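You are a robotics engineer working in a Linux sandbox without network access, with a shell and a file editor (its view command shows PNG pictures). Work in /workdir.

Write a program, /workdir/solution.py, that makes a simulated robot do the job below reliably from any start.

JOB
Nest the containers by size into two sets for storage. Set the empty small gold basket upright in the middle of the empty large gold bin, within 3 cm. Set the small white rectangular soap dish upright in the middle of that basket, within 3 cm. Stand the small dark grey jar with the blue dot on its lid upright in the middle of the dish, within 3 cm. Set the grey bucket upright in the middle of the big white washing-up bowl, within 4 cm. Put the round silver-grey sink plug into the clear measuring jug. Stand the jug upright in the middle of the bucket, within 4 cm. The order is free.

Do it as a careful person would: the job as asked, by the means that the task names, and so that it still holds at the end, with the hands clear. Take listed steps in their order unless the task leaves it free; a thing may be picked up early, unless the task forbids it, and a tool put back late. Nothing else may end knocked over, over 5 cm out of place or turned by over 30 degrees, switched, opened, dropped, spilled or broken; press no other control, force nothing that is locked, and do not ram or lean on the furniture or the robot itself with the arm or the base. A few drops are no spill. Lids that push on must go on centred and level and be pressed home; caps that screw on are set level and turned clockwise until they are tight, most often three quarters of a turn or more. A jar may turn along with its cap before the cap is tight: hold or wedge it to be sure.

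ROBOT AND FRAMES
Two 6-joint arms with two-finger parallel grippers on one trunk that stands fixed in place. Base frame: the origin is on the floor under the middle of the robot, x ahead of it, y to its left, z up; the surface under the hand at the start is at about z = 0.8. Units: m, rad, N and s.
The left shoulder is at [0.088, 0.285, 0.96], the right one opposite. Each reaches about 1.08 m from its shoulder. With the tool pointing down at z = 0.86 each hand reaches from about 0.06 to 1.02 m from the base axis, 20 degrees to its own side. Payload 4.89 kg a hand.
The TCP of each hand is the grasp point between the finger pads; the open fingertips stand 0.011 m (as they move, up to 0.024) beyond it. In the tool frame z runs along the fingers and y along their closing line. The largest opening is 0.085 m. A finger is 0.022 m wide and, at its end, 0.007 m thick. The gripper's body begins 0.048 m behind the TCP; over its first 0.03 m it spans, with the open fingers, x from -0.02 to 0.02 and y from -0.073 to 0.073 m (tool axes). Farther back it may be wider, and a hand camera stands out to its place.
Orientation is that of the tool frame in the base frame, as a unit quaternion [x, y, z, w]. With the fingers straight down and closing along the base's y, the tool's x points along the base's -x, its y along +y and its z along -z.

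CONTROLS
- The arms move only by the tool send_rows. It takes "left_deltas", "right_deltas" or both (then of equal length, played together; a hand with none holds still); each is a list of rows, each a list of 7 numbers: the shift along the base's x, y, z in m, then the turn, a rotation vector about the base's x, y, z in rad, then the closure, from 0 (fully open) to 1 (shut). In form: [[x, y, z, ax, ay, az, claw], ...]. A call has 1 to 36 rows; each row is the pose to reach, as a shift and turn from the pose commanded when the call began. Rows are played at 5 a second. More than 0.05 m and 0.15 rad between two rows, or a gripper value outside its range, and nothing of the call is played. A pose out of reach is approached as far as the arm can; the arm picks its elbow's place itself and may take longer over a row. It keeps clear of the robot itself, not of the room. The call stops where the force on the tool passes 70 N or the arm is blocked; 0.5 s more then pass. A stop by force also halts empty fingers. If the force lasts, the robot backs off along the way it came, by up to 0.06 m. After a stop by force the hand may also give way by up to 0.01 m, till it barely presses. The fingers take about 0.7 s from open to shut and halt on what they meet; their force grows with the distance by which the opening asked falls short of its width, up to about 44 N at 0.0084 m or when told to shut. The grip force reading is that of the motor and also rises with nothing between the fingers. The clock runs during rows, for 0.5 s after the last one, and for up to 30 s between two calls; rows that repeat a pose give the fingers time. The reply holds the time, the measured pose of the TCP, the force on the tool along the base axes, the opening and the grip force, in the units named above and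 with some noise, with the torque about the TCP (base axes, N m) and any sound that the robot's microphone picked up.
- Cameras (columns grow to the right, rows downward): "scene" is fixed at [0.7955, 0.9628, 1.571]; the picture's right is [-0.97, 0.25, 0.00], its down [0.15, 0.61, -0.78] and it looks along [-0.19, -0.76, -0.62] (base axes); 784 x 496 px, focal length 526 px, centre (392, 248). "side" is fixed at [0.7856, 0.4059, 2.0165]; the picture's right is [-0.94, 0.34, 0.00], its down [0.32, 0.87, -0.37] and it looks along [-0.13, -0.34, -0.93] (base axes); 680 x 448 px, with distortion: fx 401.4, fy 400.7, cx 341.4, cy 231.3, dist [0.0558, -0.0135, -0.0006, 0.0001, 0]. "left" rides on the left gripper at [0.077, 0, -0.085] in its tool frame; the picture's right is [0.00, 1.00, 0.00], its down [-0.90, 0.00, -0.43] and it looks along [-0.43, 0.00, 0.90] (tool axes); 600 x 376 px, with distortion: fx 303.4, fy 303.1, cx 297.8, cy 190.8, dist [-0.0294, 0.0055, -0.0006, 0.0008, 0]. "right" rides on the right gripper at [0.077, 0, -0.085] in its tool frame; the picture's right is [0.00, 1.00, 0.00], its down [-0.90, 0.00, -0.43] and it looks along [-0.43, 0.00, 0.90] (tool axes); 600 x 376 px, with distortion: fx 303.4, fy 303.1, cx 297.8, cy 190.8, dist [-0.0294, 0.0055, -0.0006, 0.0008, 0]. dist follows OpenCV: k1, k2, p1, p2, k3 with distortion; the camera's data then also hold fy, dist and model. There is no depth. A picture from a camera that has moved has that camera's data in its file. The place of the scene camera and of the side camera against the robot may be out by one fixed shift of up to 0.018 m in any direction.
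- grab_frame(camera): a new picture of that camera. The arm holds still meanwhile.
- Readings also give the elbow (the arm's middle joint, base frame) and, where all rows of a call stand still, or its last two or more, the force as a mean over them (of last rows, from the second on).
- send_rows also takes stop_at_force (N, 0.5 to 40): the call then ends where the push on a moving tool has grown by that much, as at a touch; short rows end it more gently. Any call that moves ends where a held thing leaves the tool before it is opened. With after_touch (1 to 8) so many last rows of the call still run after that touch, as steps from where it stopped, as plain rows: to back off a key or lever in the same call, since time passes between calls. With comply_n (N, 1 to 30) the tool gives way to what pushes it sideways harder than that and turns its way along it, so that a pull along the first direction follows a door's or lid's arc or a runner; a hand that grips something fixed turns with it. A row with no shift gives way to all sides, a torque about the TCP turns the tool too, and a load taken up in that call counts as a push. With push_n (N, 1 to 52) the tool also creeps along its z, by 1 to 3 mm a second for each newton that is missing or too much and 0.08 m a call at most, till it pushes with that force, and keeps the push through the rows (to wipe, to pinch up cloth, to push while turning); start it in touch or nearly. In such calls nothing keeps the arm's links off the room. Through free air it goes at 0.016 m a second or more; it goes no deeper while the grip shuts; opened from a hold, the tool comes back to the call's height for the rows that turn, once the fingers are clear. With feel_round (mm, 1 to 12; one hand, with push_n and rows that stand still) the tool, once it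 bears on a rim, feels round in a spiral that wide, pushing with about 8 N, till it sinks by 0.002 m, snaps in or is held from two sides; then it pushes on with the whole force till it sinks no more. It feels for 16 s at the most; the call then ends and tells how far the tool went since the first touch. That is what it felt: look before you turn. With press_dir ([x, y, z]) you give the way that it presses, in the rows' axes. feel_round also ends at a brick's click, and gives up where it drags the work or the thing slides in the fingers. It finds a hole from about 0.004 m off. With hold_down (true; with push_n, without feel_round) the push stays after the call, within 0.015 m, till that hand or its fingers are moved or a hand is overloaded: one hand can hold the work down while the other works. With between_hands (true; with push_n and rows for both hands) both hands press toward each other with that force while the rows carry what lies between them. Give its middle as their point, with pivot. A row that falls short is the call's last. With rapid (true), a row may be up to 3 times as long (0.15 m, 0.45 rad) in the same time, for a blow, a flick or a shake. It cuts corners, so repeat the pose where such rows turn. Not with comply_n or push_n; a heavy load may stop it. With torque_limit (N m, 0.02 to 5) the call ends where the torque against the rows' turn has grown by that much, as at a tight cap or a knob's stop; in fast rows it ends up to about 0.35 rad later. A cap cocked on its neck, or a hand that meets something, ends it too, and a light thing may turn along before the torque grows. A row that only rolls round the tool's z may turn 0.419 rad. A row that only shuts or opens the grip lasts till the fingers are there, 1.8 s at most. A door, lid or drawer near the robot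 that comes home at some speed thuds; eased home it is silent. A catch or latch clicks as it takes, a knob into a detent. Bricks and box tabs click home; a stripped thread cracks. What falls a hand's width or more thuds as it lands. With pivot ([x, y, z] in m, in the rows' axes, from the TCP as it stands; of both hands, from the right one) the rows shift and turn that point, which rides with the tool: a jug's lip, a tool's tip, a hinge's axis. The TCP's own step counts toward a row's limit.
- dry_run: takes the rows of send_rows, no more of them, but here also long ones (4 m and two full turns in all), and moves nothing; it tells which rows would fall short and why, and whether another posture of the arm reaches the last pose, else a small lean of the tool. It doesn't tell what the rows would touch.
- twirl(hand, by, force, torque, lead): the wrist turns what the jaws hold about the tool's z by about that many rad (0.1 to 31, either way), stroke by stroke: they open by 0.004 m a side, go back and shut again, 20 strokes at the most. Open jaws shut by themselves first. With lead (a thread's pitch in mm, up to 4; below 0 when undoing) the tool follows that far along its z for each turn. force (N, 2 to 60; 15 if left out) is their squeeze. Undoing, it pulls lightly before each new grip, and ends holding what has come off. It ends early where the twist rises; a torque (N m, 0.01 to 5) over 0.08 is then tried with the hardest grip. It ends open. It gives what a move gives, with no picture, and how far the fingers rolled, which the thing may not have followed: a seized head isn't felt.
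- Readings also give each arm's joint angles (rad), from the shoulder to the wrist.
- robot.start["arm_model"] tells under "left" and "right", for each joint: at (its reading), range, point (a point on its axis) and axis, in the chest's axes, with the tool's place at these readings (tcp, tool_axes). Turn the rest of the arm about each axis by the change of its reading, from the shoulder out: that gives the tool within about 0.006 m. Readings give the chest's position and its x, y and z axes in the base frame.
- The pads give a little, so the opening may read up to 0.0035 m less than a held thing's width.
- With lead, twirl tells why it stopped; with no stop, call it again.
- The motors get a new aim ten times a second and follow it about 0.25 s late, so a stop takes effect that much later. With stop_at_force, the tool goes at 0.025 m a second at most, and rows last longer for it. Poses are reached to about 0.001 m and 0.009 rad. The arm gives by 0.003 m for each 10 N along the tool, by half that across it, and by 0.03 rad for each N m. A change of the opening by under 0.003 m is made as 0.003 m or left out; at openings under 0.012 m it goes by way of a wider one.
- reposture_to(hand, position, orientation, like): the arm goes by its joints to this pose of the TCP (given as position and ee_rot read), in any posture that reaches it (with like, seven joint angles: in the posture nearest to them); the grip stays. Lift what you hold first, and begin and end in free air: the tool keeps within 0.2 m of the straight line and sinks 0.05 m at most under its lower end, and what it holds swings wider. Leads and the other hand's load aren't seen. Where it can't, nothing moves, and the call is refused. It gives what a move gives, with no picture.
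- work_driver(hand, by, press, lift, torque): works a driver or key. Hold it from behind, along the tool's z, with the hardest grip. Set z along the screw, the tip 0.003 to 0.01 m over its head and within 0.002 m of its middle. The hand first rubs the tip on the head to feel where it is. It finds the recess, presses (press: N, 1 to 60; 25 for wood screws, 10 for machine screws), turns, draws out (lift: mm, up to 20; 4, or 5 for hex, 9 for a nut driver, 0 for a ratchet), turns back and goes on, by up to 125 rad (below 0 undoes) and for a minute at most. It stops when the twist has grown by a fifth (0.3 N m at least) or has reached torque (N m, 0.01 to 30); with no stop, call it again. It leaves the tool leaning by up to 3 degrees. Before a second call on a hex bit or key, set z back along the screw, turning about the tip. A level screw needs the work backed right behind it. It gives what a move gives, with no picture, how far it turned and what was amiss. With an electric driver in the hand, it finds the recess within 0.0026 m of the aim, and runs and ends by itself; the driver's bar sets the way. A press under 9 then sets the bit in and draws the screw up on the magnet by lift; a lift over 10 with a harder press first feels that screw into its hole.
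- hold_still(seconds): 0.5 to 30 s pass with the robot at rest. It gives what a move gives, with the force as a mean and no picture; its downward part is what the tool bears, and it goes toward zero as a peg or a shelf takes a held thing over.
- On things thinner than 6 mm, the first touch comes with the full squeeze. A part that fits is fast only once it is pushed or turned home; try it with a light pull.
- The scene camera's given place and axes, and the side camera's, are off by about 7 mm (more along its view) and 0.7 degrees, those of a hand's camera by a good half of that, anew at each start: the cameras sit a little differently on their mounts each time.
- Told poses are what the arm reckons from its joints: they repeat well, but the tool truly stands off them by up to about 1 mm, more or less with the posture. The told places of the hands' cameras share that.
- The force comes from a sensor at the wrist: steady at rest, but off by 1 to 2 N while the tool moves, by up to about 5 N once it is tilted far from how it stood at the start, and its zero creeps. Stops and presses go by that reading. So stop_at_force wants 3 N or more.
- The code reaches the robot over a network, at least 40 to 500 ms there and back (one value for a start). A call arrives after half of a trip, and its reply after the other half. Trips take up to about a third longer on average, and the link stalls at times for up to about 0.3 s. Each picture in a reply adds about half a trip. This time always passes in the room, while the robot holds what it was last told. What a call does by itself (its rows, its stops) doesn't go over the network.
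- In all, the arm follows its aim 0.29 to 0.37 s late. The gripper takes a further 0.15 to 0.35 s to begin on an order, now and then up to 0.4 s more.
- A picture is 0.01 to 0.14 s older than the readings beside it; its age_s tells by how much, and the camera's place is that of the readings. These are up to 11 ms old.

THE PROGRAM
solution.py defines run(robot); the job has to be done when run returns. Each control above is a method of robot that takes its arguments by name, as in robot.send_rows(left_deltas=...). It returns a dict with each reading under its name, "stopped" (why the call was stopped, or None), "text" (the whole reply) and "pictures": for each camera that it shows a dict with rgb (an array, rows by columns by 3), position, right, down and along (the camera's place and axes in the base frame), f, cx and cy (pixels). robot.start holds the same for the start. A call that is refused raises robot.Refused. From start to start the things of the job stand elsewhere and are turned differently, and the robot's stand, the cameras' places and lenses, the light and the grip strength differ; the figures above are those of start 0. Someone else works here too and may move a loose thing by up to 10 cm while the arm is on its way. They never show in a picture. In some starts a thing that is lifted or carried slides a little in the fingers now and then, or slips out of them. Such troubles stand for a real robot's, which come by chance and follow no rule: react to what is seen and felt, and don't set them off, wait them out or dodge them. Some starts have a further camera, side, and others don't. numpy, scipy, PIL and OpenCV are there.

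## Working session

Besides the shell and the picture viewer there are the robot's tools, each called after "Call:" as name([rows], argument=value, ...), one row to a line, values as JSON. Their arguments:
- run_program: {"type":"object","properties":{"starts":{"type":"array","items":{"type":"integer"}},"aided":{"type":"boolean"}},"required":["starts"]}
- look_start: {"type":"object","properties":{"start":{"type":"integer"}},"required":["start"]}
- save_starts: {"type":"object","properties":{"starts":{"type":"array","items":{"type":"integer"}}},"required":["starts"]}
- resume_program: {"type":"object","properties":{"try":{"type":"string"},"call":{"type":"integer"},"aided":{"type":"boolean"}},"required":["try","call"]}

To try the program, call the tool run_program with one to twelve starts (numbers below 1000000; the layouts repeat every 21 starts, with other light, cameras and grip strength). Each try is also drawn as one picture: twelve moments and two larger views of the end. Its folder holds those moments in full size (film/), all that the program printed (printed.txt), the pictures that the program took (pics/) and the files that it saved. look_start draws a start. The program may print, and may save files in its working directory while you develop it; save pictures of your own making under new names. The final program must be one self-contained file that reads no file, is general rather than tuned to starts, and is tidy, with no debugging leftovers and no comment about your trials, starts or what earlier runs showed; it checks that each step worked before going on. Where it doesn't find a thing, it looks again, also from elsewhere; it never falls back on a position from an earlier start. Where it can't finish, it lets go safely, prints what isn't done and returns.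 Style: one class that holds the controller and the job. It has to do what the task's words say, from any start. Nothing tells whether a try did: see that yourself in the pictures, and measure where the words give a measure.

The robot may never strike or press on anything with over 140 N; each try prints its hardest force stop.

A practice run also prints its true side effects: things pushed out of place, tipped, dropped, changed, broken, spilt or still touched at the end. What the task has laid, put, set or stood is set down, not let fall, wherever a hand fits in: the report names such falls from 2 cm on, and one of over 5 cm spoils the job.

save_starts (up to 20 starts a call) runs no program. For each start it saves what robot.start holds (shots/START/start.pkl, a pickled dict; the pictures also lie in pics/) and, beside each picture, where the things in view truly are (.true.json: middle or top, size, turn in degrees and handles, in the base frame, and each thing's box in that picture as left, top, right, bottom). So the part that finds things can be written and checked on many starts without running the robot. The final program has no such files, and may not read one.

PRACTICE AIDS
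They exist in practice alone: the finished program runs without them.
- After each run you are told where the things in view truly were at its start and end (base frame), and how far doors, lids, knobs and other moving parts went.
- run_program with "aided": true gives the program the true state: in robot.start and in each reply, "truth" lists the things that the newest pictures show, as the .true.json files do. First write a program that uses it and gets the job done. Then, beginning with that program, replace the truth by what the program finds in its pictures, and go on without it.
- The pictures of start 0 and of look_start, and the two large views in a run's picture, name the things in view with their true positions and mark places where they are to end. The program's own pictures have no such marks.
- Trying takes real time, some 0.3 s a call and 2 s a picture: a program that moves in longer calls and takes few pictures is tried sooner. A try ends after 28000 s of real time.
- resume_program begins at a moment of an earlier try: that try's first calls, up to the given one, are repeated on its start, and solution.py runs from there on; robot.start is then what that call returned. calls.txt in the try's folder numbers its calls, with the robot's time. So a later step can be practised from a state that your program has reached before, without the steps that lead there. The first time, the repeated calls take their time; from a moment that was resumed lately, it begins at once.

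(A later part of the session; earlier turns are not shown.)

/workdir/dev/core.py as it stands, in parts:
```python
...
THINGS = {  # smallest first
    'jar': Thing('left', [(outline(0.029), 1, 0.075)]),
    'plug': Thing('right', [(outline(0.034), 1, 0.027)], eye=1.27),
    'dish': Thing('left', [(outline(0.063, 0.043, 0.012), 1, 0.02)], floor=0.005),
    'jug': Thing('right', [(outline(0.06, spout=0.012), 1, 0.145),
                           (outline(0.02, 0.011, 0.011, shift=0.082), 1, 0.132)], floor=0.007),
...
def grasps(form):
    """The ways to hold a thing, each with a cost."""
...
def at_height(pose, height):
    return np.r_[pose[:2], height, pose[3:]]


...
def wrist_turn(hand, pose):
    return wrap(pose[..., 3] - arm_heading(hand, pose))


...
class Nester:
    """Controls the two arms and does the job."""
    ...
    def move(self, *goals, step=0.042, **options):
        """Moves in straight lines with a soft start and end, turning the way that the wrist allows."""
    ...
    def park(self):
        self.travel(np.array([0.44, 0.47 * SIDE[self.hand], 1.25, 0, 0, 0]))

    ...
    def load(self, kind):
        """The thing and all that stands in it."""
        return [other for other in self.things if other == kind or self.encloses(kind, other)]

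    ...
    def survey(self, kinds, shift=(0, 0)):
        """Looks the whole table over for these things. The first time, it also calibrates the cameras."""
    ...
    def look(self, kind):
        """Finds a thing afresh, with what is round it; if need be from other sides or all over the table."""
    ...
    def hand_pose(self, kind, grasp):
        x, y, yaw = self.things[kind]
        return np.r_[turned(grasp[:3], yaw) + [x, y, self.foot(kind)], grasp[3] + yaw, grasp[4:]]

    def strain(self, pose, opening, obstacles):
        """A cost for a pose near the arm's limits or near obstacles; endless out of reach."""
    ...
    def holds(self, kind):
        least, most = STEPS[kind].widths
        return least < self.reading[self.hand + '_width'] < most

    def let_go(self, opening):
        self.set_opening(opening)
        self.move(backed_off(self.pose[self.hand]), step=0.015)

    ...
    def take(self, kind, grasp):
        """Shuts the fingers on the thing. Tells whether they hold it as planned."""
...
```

View /tmp/v/a100.png

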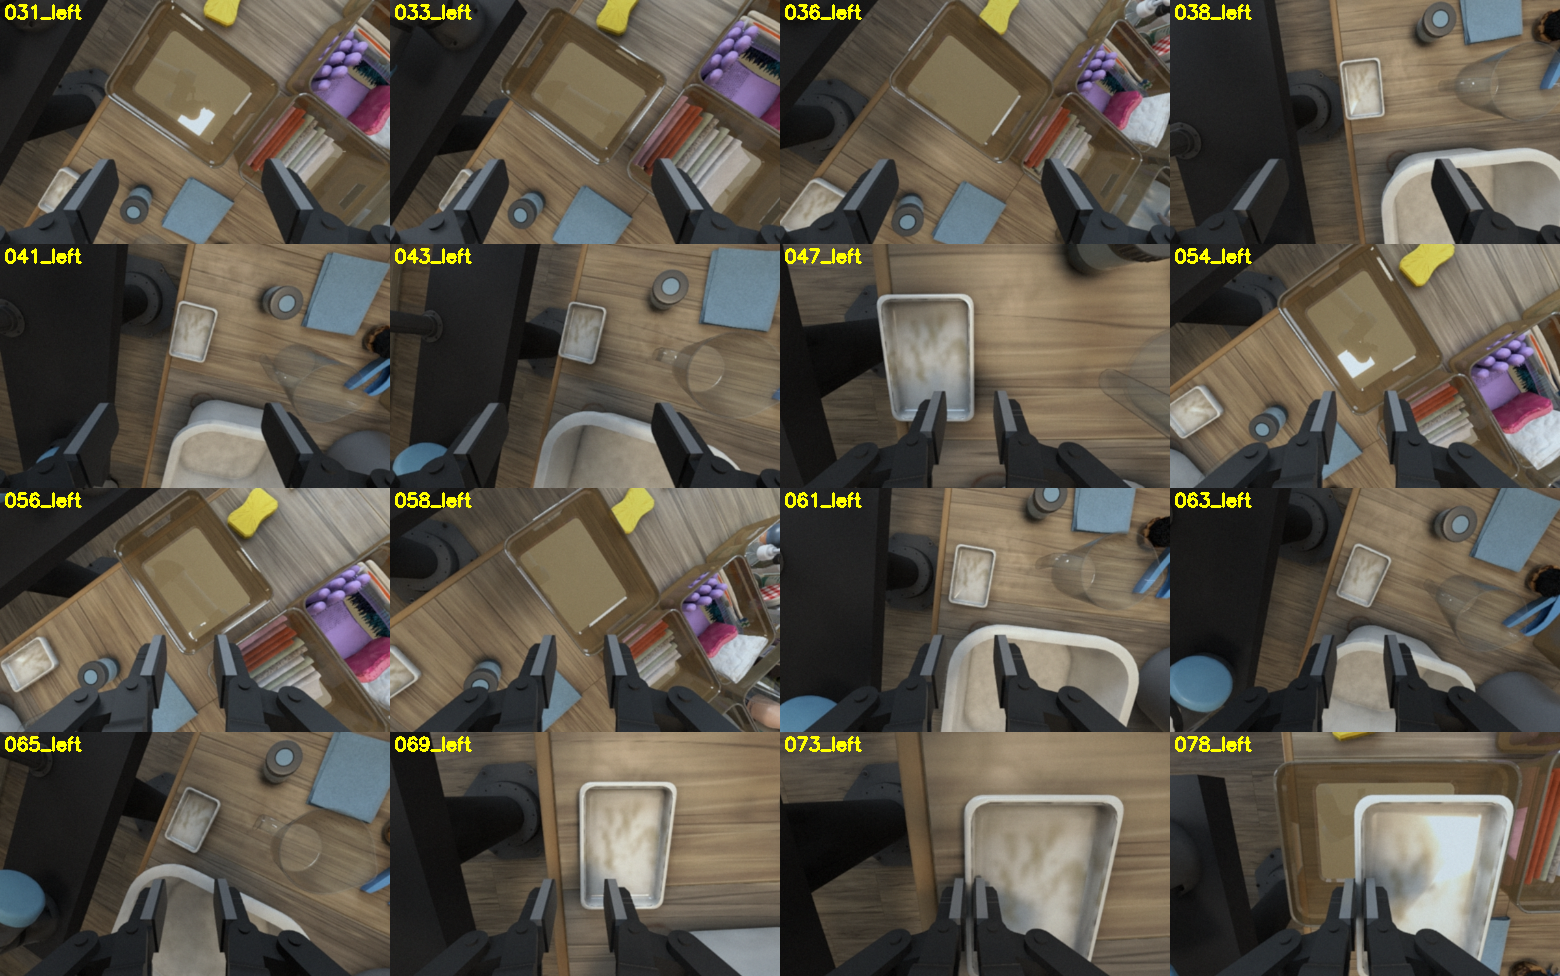

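View /tmp/v/a109.png

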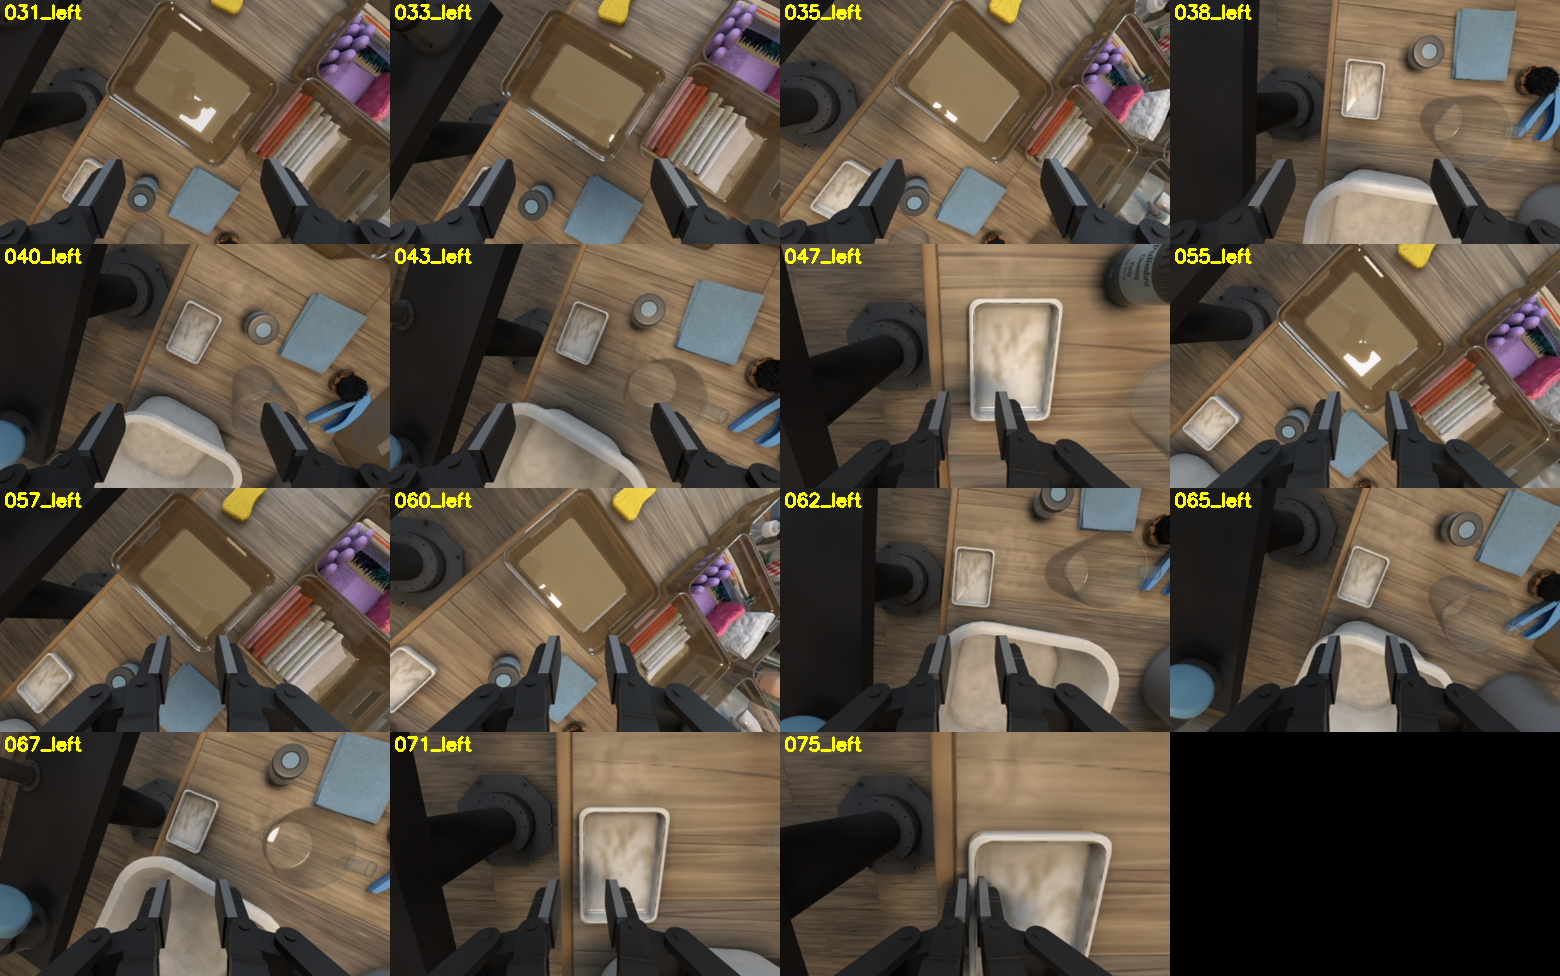

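View /tmp/v/a107.png

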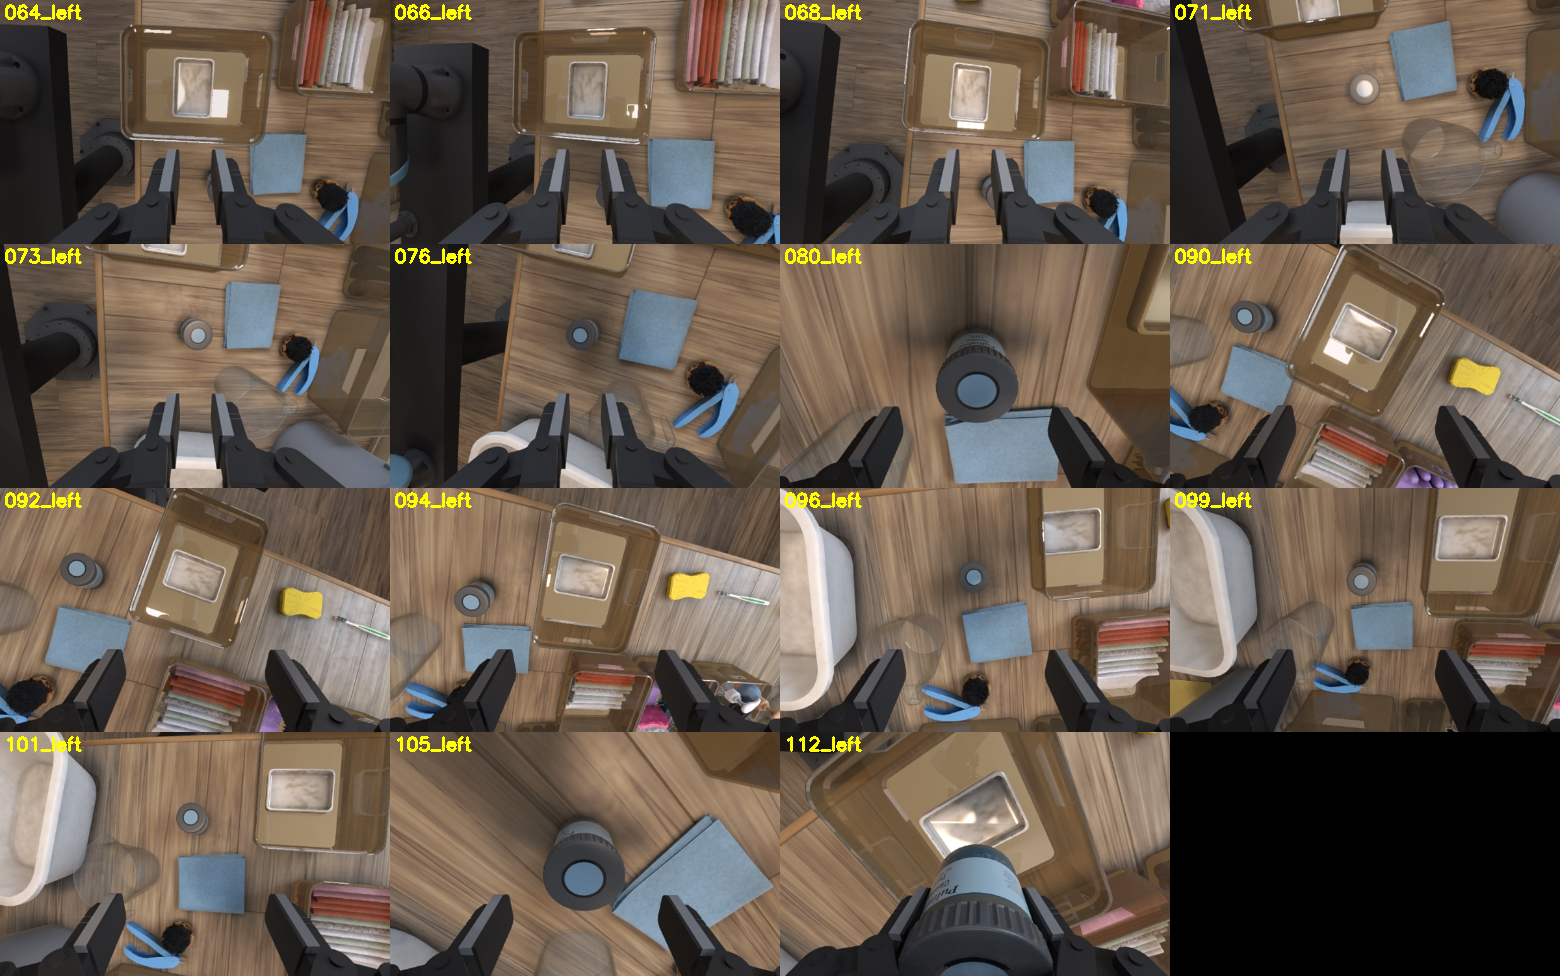

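```bash
cd /workdir; cp solution.py /tmp/v/solution_keep.py; cat dev/build.sh; cat > solution.py <<'E'
def run(robot):
    print(robot.start.get('stopped'))
    print(robot.start.get('text'))
E
```

```text
cd /workdir/dev; cat f1.py f2.py f3.py > core.py; cat core.py ${1:-aid}.py > ../solution.py; python -m py_compile ../solution.py
```

Call:
resume_program(try="019_start110", call=101)

```text
start 110: the program ran to its end; ended at 242 s after 0 calls; force stops 0; side effects: none; picture: runs/020_start110/film.png
truly, at the start (base frame, m): tape basket middle [0.439, 0.374, 0.859], turned -90.0 degrees; party goods bin top [1.0, 0.129, 0.803], turned -91.0 degrees; soap dish middle [0.357, 0.051, 0.81], turned -90.0 degrees; tape basket top [0.439, 0.374, 0.803], turned -90.0 degrees; cleaning putty jar middle [0.5, 0.18, 0.835], turned -90.0 degrees; soap dish top [0.357, 0.051, 0.805], turned -90.0 degrees; bucket middle [0.92, -0.18, 0.932], turned -90.0 degrees; basin top [0.467, -0.244, 0.804], turned 176.0 degrees; plug middle [0.503, -0.482, 0.813], turned -84.0 degrees; measuring jug middle [0.635, 0.05, 0.872], turned 0.0 degrees; bucket top [0.92, -0.18, 0.804], turned -90.0 degrees; bucket handle middle [0.787, -0.18, 1.038], turned to 93.0 degrees (shut 93.0, open -93.0); cleaning putty jar lid middle [0.5, 0.18, 0.869], turned -90.0 degrees; washing up bowl middle [0.467, -0.244, 0.875], turned 176.0 degrees; cleaning rag middle [0.634, 0.221, 0.805], its own corners [[0.57, 0.288, 0.801], [0.569, 0.284, 0.803], [0.566, 0.283, 0.805], [0.575, 0.289, 0.808]], 27% lying open; cleaning rag middle [0.62, 0.476, 0.836], its own corners [[0.65, 0.549, 0.806], [0.646, 0.546, 0.805], [0.642, 0.546, 0.804], [0.632, 0.549, 0.804]], 11% lying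 open
truly, at the end (base frame, m): tape basket middle [0.439, 0.374, 0.859], turned -90.0 degrees; party goods bin top [1.0, 0.129, 0.803], turned -91.0 degrees; soap dish middle [0.436, 0.373, 0.813], turned -90.0 degrees; tape basket top [0.439, 0.374, 0.803], turned -90.0 degrees; cleaning putty jar middle [0.44, 0.378, 0.843], turned -61.0 degrees; soap dish top [0.436, 0.373, 0.808], turned -90.0 degrees; bucket middle [0.92, -0.18, 0.932], turned -90.0 degrees; basin top [0.467, -0.244, 0.804], turned 176.0 degrees; plug middle [0.503, -0.484, 0.813], turned -87.0 degrees; measuring jug middle [0.635, 0.05, 0.872], turned 0.0 degrees; bucket top [0.92, -0.18, 0.804], turned -90.0 degrees; empty sheet box middle [0.42, -0.52, 0.865], turned -110.0 degrees; wax crumb middle [0.61, -0.485, 0.803], turned -90.0 degrees; wax crumb middle [0.645, -0.512, 0.803], turned -23.0 degrees; washing up bowl middle [0.467, -0.244, 0.875], turned 176.0 degrees; tealight middle [0.77, -0.49, 0.808], turned -10.0 degrees
truly, parts that move: bucket handle turns from 93 (shut) to -93 (open) degrees: 93 at the start, 93 to 93 on the way, 93 at the end; staple remover handle turns from 0 (shut) to 16 (open) degrees: -0 at the start, -0 to -0 on the way, -0 at the end
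stopped in row 8 (right hand): the held thing left the tool; the commanded pose is now the measured one
time_s: 242.0
left_position: [0.4394, 0.4696, 1.2496]
left_ee_rot: [0.0, 1.0, -0.003, -0.001]
left_ft_force: [-0.2, -0.4, 0.2]
left_moment: [0.08, 0.01, 0.02]
left_width: 0.0828
left_grasp_force: 0.0
left_joint angles: [-0.492, -0.271, 0.0, 1.524, 1.25, 1.566, -0.49]
left_elbow: [-0.0371, 0.3598, 1.3699]
right_position: [0.5036, -0.4839, 0.9922]
right_ee_rot: [0.258, 0.963, 0.018, -0.077]
right_ft_force: [0.4, -0.2, 0.0]
right_moment: [0.05, 0.07, -0.01]
right_width: 0.0
right_grasp_force: 18.4
right_joint angles: [-0.45, 0.0, 0.0, 1.93, 1.772, 1.564, 0.072]
right_elbow: [0.0629, -0.4141, 1.385]
right joints allow a turn about the tool's z of: [2.967, -3.142]
chest position: [-0.0001, -0.0001, 0.9601]
chest axes: [[1.0, 0.0, 0.0], [0.0, 1.0, 0.0], [0.0, 0.0, 1.0]]
heard: thud
stopped in row 8 (right hand): the held thing left the tool; the commanded pose is now the measured one
```

Call:
resume_program(try="019_start110", call=125)

```text
start 110: the program ran to its end; ended at 283 s after 0 calls; force stops 0; side effects: none; picture: runs/021_start110/film.png
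truly, at the start (base frame, m): tape basket middle [0.439, 0.374, 0.859], turned -90.0 degrees; party goods bin top [1.0, 0.129, 0.803], turned -91.0 degrees; soap dish middle [0.357, 0.051, 0.81], turned -90.0 degrees; tape basket top [0.439, 0.374, 0.803], turned -90.0 degrees; cleaning putty jar middle [0.5, 0.18, 0.835], turned -90.0 degrees; soap dish top [0.357, 0.051, 0.805], turned -90.0 degrees; bucket middle [0.92, -0.18, 0.932], turned -90.0 degrees; basin top [0.467, -0.244, 0.804], turned 176.0 degrees; plug middle [0.503, -0.482, 0.813], turned -84.0 degrees; measuring jug middle [0.635, 0.05, 0.872], turned 0.0 degrees; bucket top [0.92, -0.18, 0.804], turned -90.0 degrees; bucket handle middle [0.787, -0.18, 1.038], turned to 93.0 degrees (shut 93.0, open -93.0); cleaning putty jar lid middle [0.5, 0.18, 0.869], turned -90.0 degrees; washing up bowl middle [0.467, -0.244, 0.875], turned 176.0 degrees; cleaning rag middle [0.634, 0.221, 0.805], its own corners [[0.57, 0.288, 0.801], [0.569, 0.284, 0.803], [0.566, 0.283, 0.805], [0.575, 0.289, 0.808]], 27% lying open; cleaning rag middle [0.62, 0.476, 0.836], its own corners [[0.65, 0.549, 0.806], [0.646, 0.546, 0.805], [0.642, 0.546, 0.804], [0.632, 0.549, 0.804]], 11% lying open
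truly, at the end (base frame, m): tape basket middle [0.439, 0.374, 0.859], turned -90.0 degrees; party goods bin top [1.0, 0.129, 0.803], turned -91.0 degrees; soap dish middle [0.436, 0.373, 0.813], turned -90.0 degrees; tape basket top [0.439, 0.374, 0.803], turned -90.0 degrees; cleaning putty jar middle [0.44, 0.378, 0.843], turned -61.0 degrees; soap dish top [0.436, 0.373, 0.808], turned -90.0 degrees; bucket middle [0.92, -0.18, 0.932], turned -90.0 degrees; basin top [0.467, -0.244, 0.804], turned 176.0 degrees; plug middle [0.502, -0.483, 0.813], turned -85.0 degrees; measuring jug middle [0.635, 0.05, 0.872], turned 0.0 degrees; bucket top [0.92, -0.18, 0.804], turned -90.0 degrees; empty sheet box middle [0.42, -0.52, 0.865], turned -110.0 degrees; washing up bowl middle [0.467, -0.244, 0.875], turned 176.0 degrees; wax crumb middle [0.575, -0.508, 0.803], turned 178.0 degrees; wax crumb middle [0.61, -0.485, 0.803], turned -90.0 degrees; cleaning putty jar lid middle [0.44, 0.378, 0.877], turned -61.0 degrees
truly, parts that move: bucket handle turns from 93 (shut) to -93 (open) degrees: 93 at the start, 93 to 93 on the way, 93 at the end; staple remover handle turns from 0 (shut) to 16 (open) degrees: -0 at the start, -0 to -0 on the way, -0 at the end
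None
time_s: 283.2
left_position: [0.4395, 0.4698, 1.2495]
left_ee_rot: [0.0, 1.0, -0.004, -0.001]
left_ft_force: [-0.2, -0.4, 0.3]
left_moment: [0.08, 0.0, 0.0]
left_width: 0.0828
left_grasp_force: 0.0
left_joint angles: [-0.492, -0.271, 0.0, 1.524, 1.25, 1.566, -0.492]
left_elbow: [-0.0371, 0.3598, 1.3699]
right_position: [0.4849, -0.4453, 1.1187]
right_ee_rot: [0.212, 0.975, -0.024, -0.067]
right_ft_force: [-0.3, -0.3, -0.2]
right_moment: [0.07, -0.05, 0.0]
right_width: 0.0
right_grasp_force: 18.4
right_joint angles: [-0.342, -0.122, 0.0, 1.721, 1.473, 1.635, 0.091]
right_elbow: [0.0139, -0.3961, 1.382]
right joints allow a turn about the tool's z of: [2.967, -3.142]
chest position: [-0.0001, -0.0001, 0.9601]
chest axes: [[1.0, 0.0, 0.0], [0.0, 1.0, 0.0], [0.0, 0.0, 1.0]]
```

Call:
resume_program(try="019_start107", call=67)

```text
start 107: the program ran to its end; ended at 177 s after 0 calls; force stops 0; side effects: none; picture: runs/022_start107/film.png
truly, at the start (base frame, m): tape basket middle [0.484, 0.436, 0.859], turned -90.0 degrees; party goods bin top [1.05, 0.18, 0.803], turned -91.0 degrees; soap dish middle [0.392, 0.209, 0.81], turned -90.0 degrees; tape basket top [0.484, 0.436, 0.803], turned -90.0 degrees; cleaning putty jar middle [0.55, 0.23, 0.835], turned -90.0 degrees; soap dish top [0.392, 0.209, 0.805], turned -90.0 degrees; bucket middle [0.941, -0.125, 0.932], turned -3.0 degrees; basin top [0.558, -0.165, 0.804], turned 172.0 degrees; plug middle [0.747, -0.491, 0.813], turned 4.0 degrees; measuring jug middle [0.685, 0.1, 0.872], turned 0.0 degrees; bucket top [0.941, -0.125, 0.804], turned -3.0 degrees; washing up bowl middle [0.558, -0.165, 0.875], turned 172.0 degrees; cleaning putty jar lid middle [0.55, 0.23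, 0.869], turned -90.0 degrees
truly, at the end (base frame, m): tape basket middle [0.484, 0.436, 0.859], turned -90.0 degrees; party goods bin top [1.05, 0.18, 0.803], turned -91.0 degrees; soap dish middle [0.48, 0.434, 0.813], turned -90.0 degrees; tape basket top [0.484, 0.436, 0.803], turned -90.0 degrees; cleaning putty jar middle [0.554, 0.228, 0.835], turned -88.0 degrees; soap dish top [0.48, 0.434, 0.808], turned -90.0 degrees; bucket middle [0.941, -0.125, 0.932], turned -3.0 degrees; basin top [0.558, -0.165, 0.804], turned 172.0 degrees; plug middle [0.747, -0.491, 0.813], turned 4.0 degrees; measuring jug middle [0.685, 0.1, 0.872], turned 0.0 degrees; bucket top [0.941, -0.125, 0.804], turned -3.0 degrees; cleaning putty jar lid middle [0.554, 0.228, 0.869], turned -88.0 degrees; cleaning rag middle [0.684, 0.271, 0.805], its own corners [[0.62, 0.338, 0.801], [0.619, 0.335, 0.803], [0.616, 0.333, 0.805], [0.625, 0.339, 0.808]], 27% lying open; round dusting brush middle [0.808, 0.21, 0.825], turned -90.0 degrees; staple remover handle middle [0.831, 0.142, 0.812], turned to -0.0 degrees (shut 0.0, open 16.0); cleaning rag middle [0.67, 0.526, 0.836], its own corners [[0.7, 0.599, 0.806], [0.696, 0.596, 0.805], [0.692, 0.596, 0.804], [0.682, 0.599, 0.804]], 11% lying open
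truly, parts that move: bucket handle turns from 93 (shut) to -93 (open) degrees: 93 at the start, 93 to 93 on the way, 93 at the end; staple remover handle turns from 0 (shut) to 16 (open) degrees: -0 at the start, -0 to -0 on the way, -0 at the end
stopped in row 6 (left hand): the held thing left the tool; the commanded pose is now the measured one
time_s: 177.2
left_position: [0.5508, 0.2284, 0.9507]
left_ee_rot: [-0.002, 1.0, -0.002, 0.003]
left_ft_force: [0.3, 0.1, -0.3]
left_moment: [-0.01, 0.04, 0.01]
left_width: 0.0
left_grasp_force: 16.7
left_joint angles: [0.113, 0.15, 0.0, 1.92, 2.077, 1.567, 0.117]
left_elbow: [0.1228, 0.4062, 1.3802]
right_position: [0.44, -0.4699, 1.2501]
right_ee_rot: [0.0, 1.0, 0.0, 0.0]
right_ft_force: [-0.2, -0.4, 0.0]
right_moment: [0.06, -0.05, 0.0]
right_width: 0.0853
right_grasp_force: 0.1
right_joint angles: [-0.489, -0.269, 0.0, 1.522, 1.253, 1.571, -0.489]
right_elbow: [-0.0369, -0.3611, 1.3698]
left joints allow a turn about the tool's z of: [3.142, -2.793]
chest position: [-0.0, 0.0, 0.96]
chest axes: [[1.0, 0.0, 0.0001], [0.0, 1.0, 0.0], [-0.0001, 0.0, 1.0]]
stopped in row 6 (left hand): the held thing left the tool; the commanded pose is now the measured one
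```

Call:
resume_program(try="019_start100", call=38)

```text
start 100: the program ran to its end; ended at 107 s after 0 calls; force stops 0; side effects: soap dish is still touched; picture: runs/023_start100/film.png
truly, at the start (base frame, m): tape basket middle [0.452, 0.458, 0.859], turned -90.0 degrees; party goods bin top [1.0, 0.129, 0.803], turned -91.0 degrees; soap dish middle [0.35, 0.072, 0.81], turned -90.0 degrees; tape basket top [0.452, 0.458, 0.803], turned -90.0 degrees; cleaning putty jar middle [0.5, 0.18, 0.835], turned -90.0 degrees; soap dish top [0.35, 0.072, 0.805], turned -90.0 degrees; bucket middle [0.92, -0.18, 0.932], turned -90.0 degrees; basin top [0.52, -0.23, 0.804], turned -90.0 degrees; plug middle [0.771, -0.597, 0.813], turned -60.0 degrees; measuring jug middle [0.588, 0.056, 0.872], turned 176.0 degrees; bucket top [0.92, -0.18, 0.804], turned -90.0 degrees; bucket handle middle [0.787, -0.18, 1.038], turned to 93.0 degrees (shut 93.0, open -93.0); washing up bowl middle [0.52, -0.23, 0.875], turned -90.0 degrees; cleaning putty jar lid middle [0.5, 0.18, 0.869], turned -90.0 degrees
truly, at the end (base frame, m): tape basket middle [0.452, 0.458, 0.859], turned -90.0 degrees; party goods bin top [1.0, 0.129, 0.803], turned -91.0 degrees; soap dish middle [0.38, 0.019, 0.81], turned -92.0 degrees; tape basket top [0.452, 0.458, 0.803], turned -90.0 degrees; cleaning putty jar middle [0.5, 0.18, 0.835], turned -90.0 degrees; soap dish top [0.38, 0.019, 0.805], turned -92.0 degrees; bucket middle [0.92, -0.18, 0.932], turned -90.0 degrees; basin top [0.52, -0.23, 0.804], turned -90.0 degrees; plug middle [0.771, -0.597, 0.813], turned -60.0 degrees; measuring jug middle [0.588, 0.056, 0.872], turned 176.0 degrees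; bucket top [0.92, -0.18, 0.804], turned -90.0 degrees; cleaning putty jar lid middle [0.5, 0.18, 0.869], turned -90.0 degrees; cleaning rag middle [0.634, 0.221, 0.805], its own corners [[0.57, 0.288, 0.801], [0.569, 0.284, 0.803], [0.566, 0.283, 0.805], [0.575, 0.289, 0.808]], 27% lying open; washing up bowl middle [0.52, -0.23, 0.875], turned -90.0 degrees; round dusting brush middle [0.758, 0.16, 0.825], turned -90.0 degrees; empty sheet box middle [0.42, -0.52, 0.865], turned -110.0 degrees
truly, parts that move: bucket handle turns from 93 (shut) to -93 (open) degrees: 93 at the start, 93 to 93 on the way, 93 at the end
stopped in row 17 (left hand): the force on the tool changed by as much as was asked; the commanded pose now lies on the row's line, as far along as the tool got
time_s: 106.9
left_position: [0.3905, 0.0704, 0.8424]
left_ee_rot: [0.705, 0.705, 0.05, -0.05]
left_ft_force: [-0.4, -1.1, 1.1]
left_moment: [0.09, -0.07, -0.01]
left_width: 0.0304
left_grasp_force: 0.3
left_joint angles: [0.592, 0.272, 0.0, 2.093, 2.285, 1.688, -0.974]
left_elbow: [0.151, 0.3511, 1.3689]
right_position: [0.4401, -0.4698, 1.25]
right_ee_rot: [0.001, 1.0, 0.0, -0.001]
right_ft_force: [-0.4, -0.2, 0.5]
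right_moment: [0.03, -0.07, 0.0]
right_width: 0.0851
right_grasp_force: 0.0
right_joint angles: [-0.487, -0.269, 0.0, 1.522, 1.251, 1.571, -0.485]
right_elbow: [-0.0371, -0.3612, 1.3701]
left joints allow a turn about the tool's z of: [2.094, -4.014]
chest position: [-0.0001, 0.0001, 0.9601]
chest axes: [[1.0, 0.0, 0.0], [0.0, 1.0, 0.0], [0.0, 0.0, 1.0]]
stopped in row 17 (left hand): the force on the tool changed by as much as was asked; the commanded pose now lies on the row's line, as far along as the tool got
```

Call:
resume_program(try="019_start109", call=39)

```text
start 109: the program ran to its end; ended at 114 s after 0 calls; force stops 0; side effects: none; picture: runs/024_start109/film.png
truly, at the start (base frame, m): tape basket middle [0.505, 0.48, 0.859], turned -90.0 degrees; party goods bin top [1.05, 0.179, 0.803], turned -91.0 degrees; soap dish middle [0.437, 0.146, 0.81], turned -90.0 degrees; tape basket top [0.505, 0.48, 0.803], turned -90.0 degrees; cleaning putty jar middle [0.55, 0.23, 0.835], turned -90.0 degrees; soap dish top [0.437, 0.146, 0.805], turned -90.0 degrees; bucket middle [0.97, -0.13, 0.932], turned -90.0 degrees; basin top [0.517, -0.187, 0.804], turned 86.0 degrees; plug middle [0.572, -0.443, 0.813], turned 20.0 degrees; measuring jug middle [0.639, 0.101, 0.872], turned 5.0 degrees; bucket top [0.97, -0.13, 0.804], turned -90.0 degrees; cleaning putty jar lid middle [0.55, 0.23, 0.869], turned -90.0 degrees; washing up bowl middle [0.517, -0.187, 0.875], turned 86.0 degrees; cleaning rag middle [0.684, 0.271, 0.805], its own corners [[0.62, 0.338, 0.801], [0.619, 0.334, 0.803], [0.616, 0.333, 0.805], [0.625, 0.339, 0.808]], 27% lying open; bucket handle middle [0.837, -0.13, 1.038], turned to 93.0 degrees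 (shut 93.0, open -93.0)
truly, at the end (base frame, m): tape basket middle [0.505, 0.48, 0.859], turned -90.0 degrees; party goods bin top [1.05, 0.179, 0.803], turned -91.0 degrees; soap dish middle [0.416, 0.065, 0.81], turned -89.0 degrees; tape basket top [0.505, 0.48, 0.803], turned -90.0 degrees; cleaning putty jar middle [0.55, 0.23, 0.835], turned -90.0 degrees; soap dish top [0.416, 0.065, 0.805], turned -89.0 degrees; bucket middle [0.97, -0.13, 0.932], turned -90.0 degrees; basin top [0.517, -0.187, 0.804], turned 86.0 degrees; plug middle [0.572, -0.443, 0.813], turned 20.0 degrees; measuring jug middle [0.639, 0.101, 0.872], turned 5.0 degrees; bucket top [0.97, -0.13, 0.804], turned -90.0 degrees; cleaning putty jar lid middle [0.55, 0.23, 0.869], turned -90.0 degrees; cleaning rag middle [0.684, 0.271, 0.805], its own corners [[0.62, 0.338, 0.801], [0.619, 0.334, 0.803], [0.616, 0.333, 0.805], [0.625, 0.339, 0.808]], 27% lying open; washing up bowl middle [0.517, -0.187, 0.875], turned 86.0 degrees; empty sheet box middle [0.47, -0.47, 0.865], turned -110.0 degrees; round dusting brush middle [0.808, 0.21, 0.825], turned -90.0 degrees
truly, parts that move: bucket handle turns from 93 (shut) to -93 (open) degrees: 93 at the start, 93 to 93 on the way, 93 at the end; staple remover handle turns from 0 (shut) to 16 (open) degrees: -0 at the start, -0 to -0 on the way, -0 at the end
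None
time_s: 113.6
left_position: [0.398, 0.1466, 0.833]
left_ee_rot: [0.707, 0.704, 0.05, -0.05]
left_ft_force: [-0.5, 0.0, 0.7]
left_mean force: [-0.57, 0.1, 0.76]
left_moment: [-0.01, -0.07, 0.01]
left_width: 0.0
left_grasp_force: 30.9
left_joint angles: [0.442, 0.195, 0.0, 2.239, 2.375, 1.698, -1.129]
left_elbow: [0.1321, 0.378, 1.3769]
right_position: [0.4395, -0.4699, 1.2497]
right_ee_rot: [0.0, 1.0, 0.002, 0.0]
right_ft_force: [-0.2, 0.0, -0.3]
right_mean force: [-0.23, -0.16, -0.31]
right_moment: [-0.01, -0.02, 0.01]
right_width: 0.0853
right_grasp_force: 0.0
right_joint angles: [-0.49, -0.271, 0.0, 1.524, 1.251, 1.567, -0.49]
right_elbow: [-0.0369, -0.3601, 1.3689]
left joints allow a turn about the tool's z of: [1.92, -4.189]
chest position: [0.0001, 0.0001, 0.96]
chest axes: [[1.0, 0.0, 0.0], [0.0, 1.0, 0.0], [0.0, 0.0, 1.0]]
```

```bash
cd /workdir; cp /tmp/v/solution_keep.py solution.py; ls runs/021_start110 runs/021_start110/pics | head -30; cat runs/021_start110/calls.txt | tail -32 | awk '{printf "%s:%s:%s ", $1,$2,substr($4,1,1)}'; echo; for n in 119 122 146 149 172 176; do python3 -c "
import json;d=json.load(open('runs/019_start110/pics/${n}_right.json'));print($n,{k:d[k] for k in ('position','along','right') if k in d})"; done; sed -n 1,200p dev/x1.tail
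```

```text
runs/021_start110:
calls.txt
film
film.png
printed.txt
solution.py
94:226.7:s 95:231.1:s 96:231.2:g 97:235.7:s 98:237.5:s 99:237.6:g 100:239.8:s 101:242.6:s 102:244.0:s 103:245.6:s 104:247.1:s 105:249.5:s 106:253.5:s 107:253.6:g 108:255.0:s 109:255.1:g 110:257.2:s 111:257.3:g 112:262.2:s 113:262.3:g 114:264.4:s 115:264.6:g 116:266.6:s 117:266.8:g 118:271.2:s 119:273.8:s 120:273.9:g 121:276.2:s 122:278.2:s 123:278.3:g 124:280.5:s 125:283.2:s 
119 {'position': [0.4594, -0.4588, 1.0105], 'along': [0.2397, -0.1454, -0.96], 'right': [0.4996, 0.8662, -0.0064]}
122 {'position': [0.4495, -0.4529, 0.9366], 'along': [0.2394, -0.1444, -0.9602], 'right': [0.4995, 0.8663, -0.0058]}
146 {'position': [0.4855, -0.4755, 1.0163], 'along': [0.1045, -0.061, -0.9927], 'right': [0.4999, 0.8662, -0.0005]}
149 {'position': [0.4655, -0.464, 0.9457], 'along': [0.106, -0.0603, -0.9926], 'right': [0.4997, 0.8661, 0.0007]}
172 {'position': [0.5047, -0.4853, 1.0179], 'along': [-0.034, 0.0174, -0.9992], 'right': [0.4992, 0.8665, -0.0019]}
176 {'position': [0.4741, -0.4681, 0.9517], 'along': [-0.0338, 0.0178, -0.9992], 'right': [0.4995, 0.8663, -0.0015]}

_grasps=grasps
def run(robot):
    global grasps
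    d=Dev(robot); r=np.random.default_rng(int(robot.start['pictures']['left']['rgb'].sum()))
    try:
        d.survey(THINGS)
        def odd(kind):
            for c,g in _grasps(kind):
                pass
                if kind=='plug' and not pl-0.05<abs(g[4])<pl+0.05: continue
                if kind=='jar' and not jl-0.05<abs(g[4])<jl+0.05: continue
                yield c,g
        pl=r.choice([0.32,0.48,0.64]); jl=r.choice([0.32,0.48,0.64]); pl=0.64; d.log('leans',pl,jl)
        grasps=odd
        d.nest('dish'); d.look('jar'); d.origin['jar']=d.things['jar'][:2]
        g=[g for c,g in _grasps('jar') if abs(g[4])<0.01][0]; g[3]=r.uniform(-0.5,1.5); d.grasp=g
        d.take('jar',g); p=d.pose['left'].copy(); inb=r.random()<0.3
        q=p.copy(); q[2]=1.05; d.move(q,step=0.02)
        q[4]=-1.0
        if inb: q[:2]=d.things['basket'][:2]+[0,0.0]; q[3]=d.things['basket'][2]; q[4]=-1.0; q[0]+=0.01
        else: q[:2]+=r.uniform(-0.04,0.04,2); q[3]=r.uniform(-1.8,1.8)
        d.move(q,step=0.02); q[2]=0.93 if inb else 0.87; d.move(q,step=0.005,stop_at_force=5)
        d.log('drop',inb,np.round(d.pose['left'],2)); d.let_go(0.085); d.fresh.clear()
        if inb: d.things['jar']=np.r_[q[:2],0]
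        d.log('result',d.nest('jar'),d.nest('plug')); d.park()
    except Exception: d.log(traceback.format_exc()); print('CRASH')
    pickle.dump(d.robot.meta,open('meta.pkl','wb'))ls: cannot access 'runs/021_start110/pics': No such file or directory
```

```bash
cd /workdir; cat > dev/x3.py <<'E'


def run(robot):
    d = Nester(robot)
    d.survey(THINGS)
    d.look('jug'); d.look('plug')
    for dz in 0, 0.002, 0.004, 0.006:
        for lean in 0, -0.16, -0.32, 0.16:
            obstacles = d.obstacles(['plug'])
            opts = [(d.strain(d.hand_pose('plug', g), 0.04, obstacles) + 0.02 * abs(wrist_turn('right', d.hand_pose('plug', g))), i, g)
                    for i, (c, g) in enumerate(grasps('plug')) if abs(g[4] - lean) < 0.01]
            cost, _, g = min(opts)
            if cost > 4:
                print('skip', dz, lean, cost); continue
            g = g + [0, 0, dz, 0, 0, 0]
            if not d.take('plug', g):
                print(dz, lean, 'not taken'); d.look('plug'); continue
            home = d.pose['right'].copy(); w = [d.reading['right_width']]
            ok = True
            for h, step in (0.03, 0.008), (0.2, 0.02), (0.06, 0.04), (0.2, 0.04):
                ok = ok and d.move(at_height(home, home[2] + h), step=step) and d.holds('plug')
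                w.append(d.reading['right_width'])
            print(dz, lean, 'held' if ok else 'LOST', np.round(w, 4), d.reading['right_grasp_force'], d.reading['stopped'], round(d.pose['right'][2], 3))
            if ok:
                d.move(at_height(home, home[2] + 0.02), step=0.02); d.move(home, step=0.003, stop_at_force=4)
            d.let_go(0.04)
            if not ok:
                d.look('plug')
    d.park()
E
cd dev; sh build.sh x3; cd ..; for r in runs/*_start{5,26,47,68,89}; do [ -f $r/calls.txt ] && { echo $r; awk '{c=substr($4,1,1); if(c=="s")c="."; else if (c=="g") c="P"; printf "%s", c} END{print ""}' $r/calls.txt; }; done
```

```text
runs/011_start47
..P.P.P.P.P.P.P.P.P.P.P.P.P.P.P.P.P..P.P.P.P.P..P.P.P.P.P.P.P.P.P.P.P.P.
runs/018_start47
..P.P.P.P.P..P.P.P.P.P.P.P.P.P.P.P..P..P......P.P.P.P.P.P..P..P...P.....P.P.P.P.P.P..P.....P.....P.P.P..P.P.P.P.P.P..P..P........P.P.P.P.P.P..P..P...P.......P.P.P.P.P.P..P.P.P...P.........P.P.P..P.P.P...P.....P......P.P.P.P.P.P..P..P...P......P.P.P..P.P.P.P.P.P...P..P....P.......P.P.P..P.P.P.P.P.P.
runs/014_start68
..P.P.P.P.P..P.P.P.P.P.P.P.P.P.P.P..P..P...P.....P.P.P.P.P.P..P.....P.....P.P.P..P.P.P.P.P.P..P....P.P.P.P.P.P..P....P.P.P.P.P.P..P....P.P.P.P.P.P..P....P.P.P.P.P.P..P....P.P.P.P.P.P..P....P.P.P.P.P.P.P.P.P.P.P.P.P.P..P.P.P.P.P..P.P.P.P.P.P.P.P..P.P.P.P.P..P.P.P.P.P.P..P.P.P...P.....P......P.P.P.P.P.P..P..P...P......P.P.P..P.P.P.P.P.P...P..P....P......P.P.P..P.P.P.P.P.P.P.P.P.P.P.P.P.P..P.P.P.P.P..P.P.P.P.P.P.P.P..P.P.P.P.P..P.P.P.P.P.P.
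runs/015_start68
..P.P.P.P.P..P.P.P.P.P.P.P.P.P.P.P..P..P...P.....P.P.P.P.P.P..P.....P.....P.P.P..P.P.P.P.P.P..P..P...P.......P.P.P.P.P.P..P.P.P...P.....P......P.P.P.P.P.P..P..P...P......P.P.P..P.P.P.P.P.P...P..P....P......P.P.P..P.P.P.P.P.P.
```

Call:
resume_program(try="019_start101", call=1)

```text
start 101: the program ran to its end; ended at 241 s after 93 calls; force stops 0; side effects: none; picture: runs/025_start101/film.png
truly, at the start (base frame, m): tape basket middle [0.396, 0.458, 0.859], turned -90.0 degrees; party goods bin top [1.0, 0.129, 0.803], turned -91.0 degrees; soap dish middle [0.357, 0.074, 0.81], turned -90.0 degrees; tape basket top [0.396, 0.458, 0.803], turned -90.0 degrees; cleaning putty jar middle [0.5, 0.18, 0.835], turned -90.0 degrees; soap dish top [0.357, 0.074, 0.805], turned -90.0 degrees; bucket middle [0.92, -0.18, 0.932], turned -90.0 degrees; basin top [0.478, -0.25, 0.804], turned -6.0 degrees; plug middle [0.514, -0.509, 0.813], turned -69.0 degrees; measuring jug middle [0.583, 0.067, 0.872], turned 8.0 degrees; bucket top [0.92, -0.18, 0.804], turned -90.0 degrees; washing up bowl middle [0.478, -0.25, 0.875], turned -6.0 degrees; bucket handle middle [0.787, -0.18, 1.038], turned to 93.0 degrees (shut 93.0, open -93.0); cleaning putty jar lid middle [0.5, 0.18, 0.869], turned -90.0 degrees
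truly, at the end (base frame, m): tape basket middle [0.396, 0.458, 0.859], turned -90.0 degrees; party goods bin top [1.0, 0.129, 0.803], turned -91.0 degrees; soap dish middle [0.357, 0.074, 0.81], turned -90.0 degrees; tape basket top [0.396, 0.458, 0.803], turned -90.0 degrees; cleaning putty jar middle [0.5, 0.18, 0.835], turned -90.0 degrees; soap dish top [0.357, 0.074, 0.805], turned -90.0 degrees; bucket middle [0.92, -0.18, 0.932], turned -90.0 degrees; basin top [0.478, -0.25, 0.804], turned -6.0 degrees; plug middle [0.519, -0.431, 0.813], turned -70.0 degrees; measuring jug middle [0.583, 0.067, 0.872], turned 8.0 degrees; bucket top [0.92, -0.18, 0.804], turned -90.0 degrees; empty sheet box middle [0.42, -0.52, 0.865], turned -110.0 degrees; washing up bowl middle [0.478, -0.25, 0.875], turned -6.0 degrees
truly, parts that move: bucket handle turns from 93 (shut) to -93 (open) degrees: 93 at the start, 93 to 93 on the way, 93 at the end; staple remover handle turns from 0 (shut) to 16 (open) degrees: -0 at the start, -0 to -0 on the way, -0 at the end
0 0 held [0.0204 0.0204 0.0204 0.0204 0.0204] 19.7 None 1.04
0 -0.16 held [0.0204 0.0204 0.0204 0.0204 0.0204] 19.9 None 1.04
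0 -0.32 held [0.0207 0.0207 0.0207 0.0207 0.0207] 19.8 None 1.04
0 0.16 not taken
skip 0.002 0 10.000828381776302
skip 0.002 -0.16 10.000822128720872
skip 0.002 -0.32 10.000816126029061
skip 0.002 0.16 10.000834731208343
skip 0.004 0 10.000828381776302
skip 0.004 -0.16 10.000822128720872
skip 0.004 -0.32 10.000816126029061
skip 0.004 0.16 10.000834731208343
skip 0.006 0 10.000828381776302
skip 0.006 -0.16 10.000822128720872
skip 0.006 -0.32 10.000816126029061
skip 0.006 0.16 10.000834731208343
```

Call:
resume_program(try="019_start104", call=1)

```text
start 104: the program ran to its end; ended at 592 s after 260 calls; force stops 0; side effects: none; picture: runs/026_start104/film.png
truly, at the start (base frame, m): tape basket middle [0.463, 0.421, 0.859], turned -90.0 degrees; party goods bin top [1.0, 0.13, 0.803], turned -91.0 degrees; soap dish middle [0.392, 0.122, 0.81], turned -90.0 degrees; tape basket top [0.463, 0.421, 0.803], turned -90.0 degrees; cleaning putty jar middle [0.5, 0.18, 0.835], turned -90.0 degrees; soap dish top [0.392, 0.122, 0.805], turned -90.0 degrees; bucket middle [0.92, -0.18, 0.932], turned -90.0 degrees; basin top [0.459, -0.211, 0.804], turned 6.0 degrees; plug middle [0.709, -0.571, 0.813], turned -21.0 degrees; measuring jug middle [0.683, 0.055, 0.872], turned 0.0 degrees; bucket top [0.92, -0.18, 0.804], turned -90.0 degrees; cleaning putty jar lid middle [0.5, 0.18, 0.869], turned -90.0 degrees; washing up bowl middle [0.459, -0.211, 0.875], turned 6.0 degrees; bucket handle middle [0.787, -0.18, 1.038], turned to 93.0 degrees (shut 93.0, open -93.0); cleaning rag middle [0.634, 0.221, 0.805], its own corners [[0.57, 0.288, 0.801], [0.569, 0.285, 0.803], [0.566, 0.283, 0.805], [0.575, 0.289, 0.808]], 27% lying open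; round dusting brush middle [0.758, 0.16, 0.825], turned -90.0 degrees
truly, at the end (base frame, m): tape basket middle [0.463, 0.421, 0.859], turned -90.0 degrees; party goods bin top [1.0, 0.13, 0.803], turned -91.0 degrees; soap dish middle [0.392, 0.122, 0.81], turned -90.0 degrees; tape basket top [0.463, 0.421, 0.803], turned -90.0 degrees; cleaning putty jar middle [0.5, 0.18, 0.835], turned -90.0 degrees; soap dish top [0.392, 0.122, 0.805], turned -90.0 degrees; bucket middle [0.92, -0.18, 0.932], turned -90.0 degrees; basin top [0.459, -0.211, 0.804], turned 6.0 degrees; plug middle [0.708, -0.569, 0.813], turned -21.0 degrees; measuring jug middle [0.683, 0.055, 0.872], turned 0.0 degrees; bucket top [0.92, -0.18, 0.804], turned -90.0 degrees; empty sheet box middle [0.42, -0.52, 0.865], turned -110.0 degrees
truly, parts that move: bucket handle turns from 93 (shut) to -93 (open) degrees: 93 at the start, 93 to 93 on the way, 93 at the end; staple remover handle turns from 0 (shut) to 16 (open) degrees: -0 at the start, -0 to -0 on the way, -0 at the end
0 0 held [0.0207 0.0207 0.0207 0.0207 0.0207] 24.8 None 1.04
0 -0.16 held [0.0207 0.0207 0.0207 0.0207 0.0207] 24.5 None 1.04
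0 -0.32 held [0.0199 0.0199 0.0199 0.0199 0.0199] 24.6 None 1.04
0 0.16 held [0.0207 0.0207 0.0207 0.0207 0.0207] 24.4 None 1.04
0.002 0 held [0.0207 0.0207 0.0207 0.0207 0.0207] 25.0 None 1.042
0.002 -0.16 held [0.0207 0.0207 0.0207 0.0207 0.0207] 24.9 None 1.042
0.002 -0.32 held [0.0199 0.0199 0.0199 0.0199 0.0199] 24.6 None 1.042
0.002 0.16 held [0.0207 0.0207 0.0207 0.0207 0.0207] 24.9 None 1.042
0.004 0 held [0.0207 0.0207 0.0207 0.0207 0.0207] 25.2 None 1.044
0.004 -0.16 held [0.0207 0.0207 0.0207 0.0207 0.0207] 25.1 None 1.044
0.004 -0.32 held [0.0199 0.0199 0.0199 0.0199 0.0199] 24.3 None 1.044
0.004 0.16 held [0.0207 0.0207 0.0207 0.0207 0.0207] 24.7 None 1.044
0.006 0 held [0.0207 0.0207 0.0207 0.0207 0.0207] 25.4 None 1.046
0.006 -0.16 held [0.0207 0.0207 0.0207 0.0207 0.0207] 24.4 None 1.046
0.006 -0.32 held [0.0199 0.0199 0.0199 0.0199 0.0199] 24.4 None 1.046
0.006 0.16 held [0.0207 0.0207 0.0207 0.0207 0.0207] 24.9 None 1.046
```

```bash
cd /workdir/dev; sh build.sh tail; cd ..; cmp solution.py dev/final_a.py && echo restored; tail -2 runs/025_start101/calls.txt
```

```text
restored
93 233.7 s grab_frame
94 241.1 s send_rows
```

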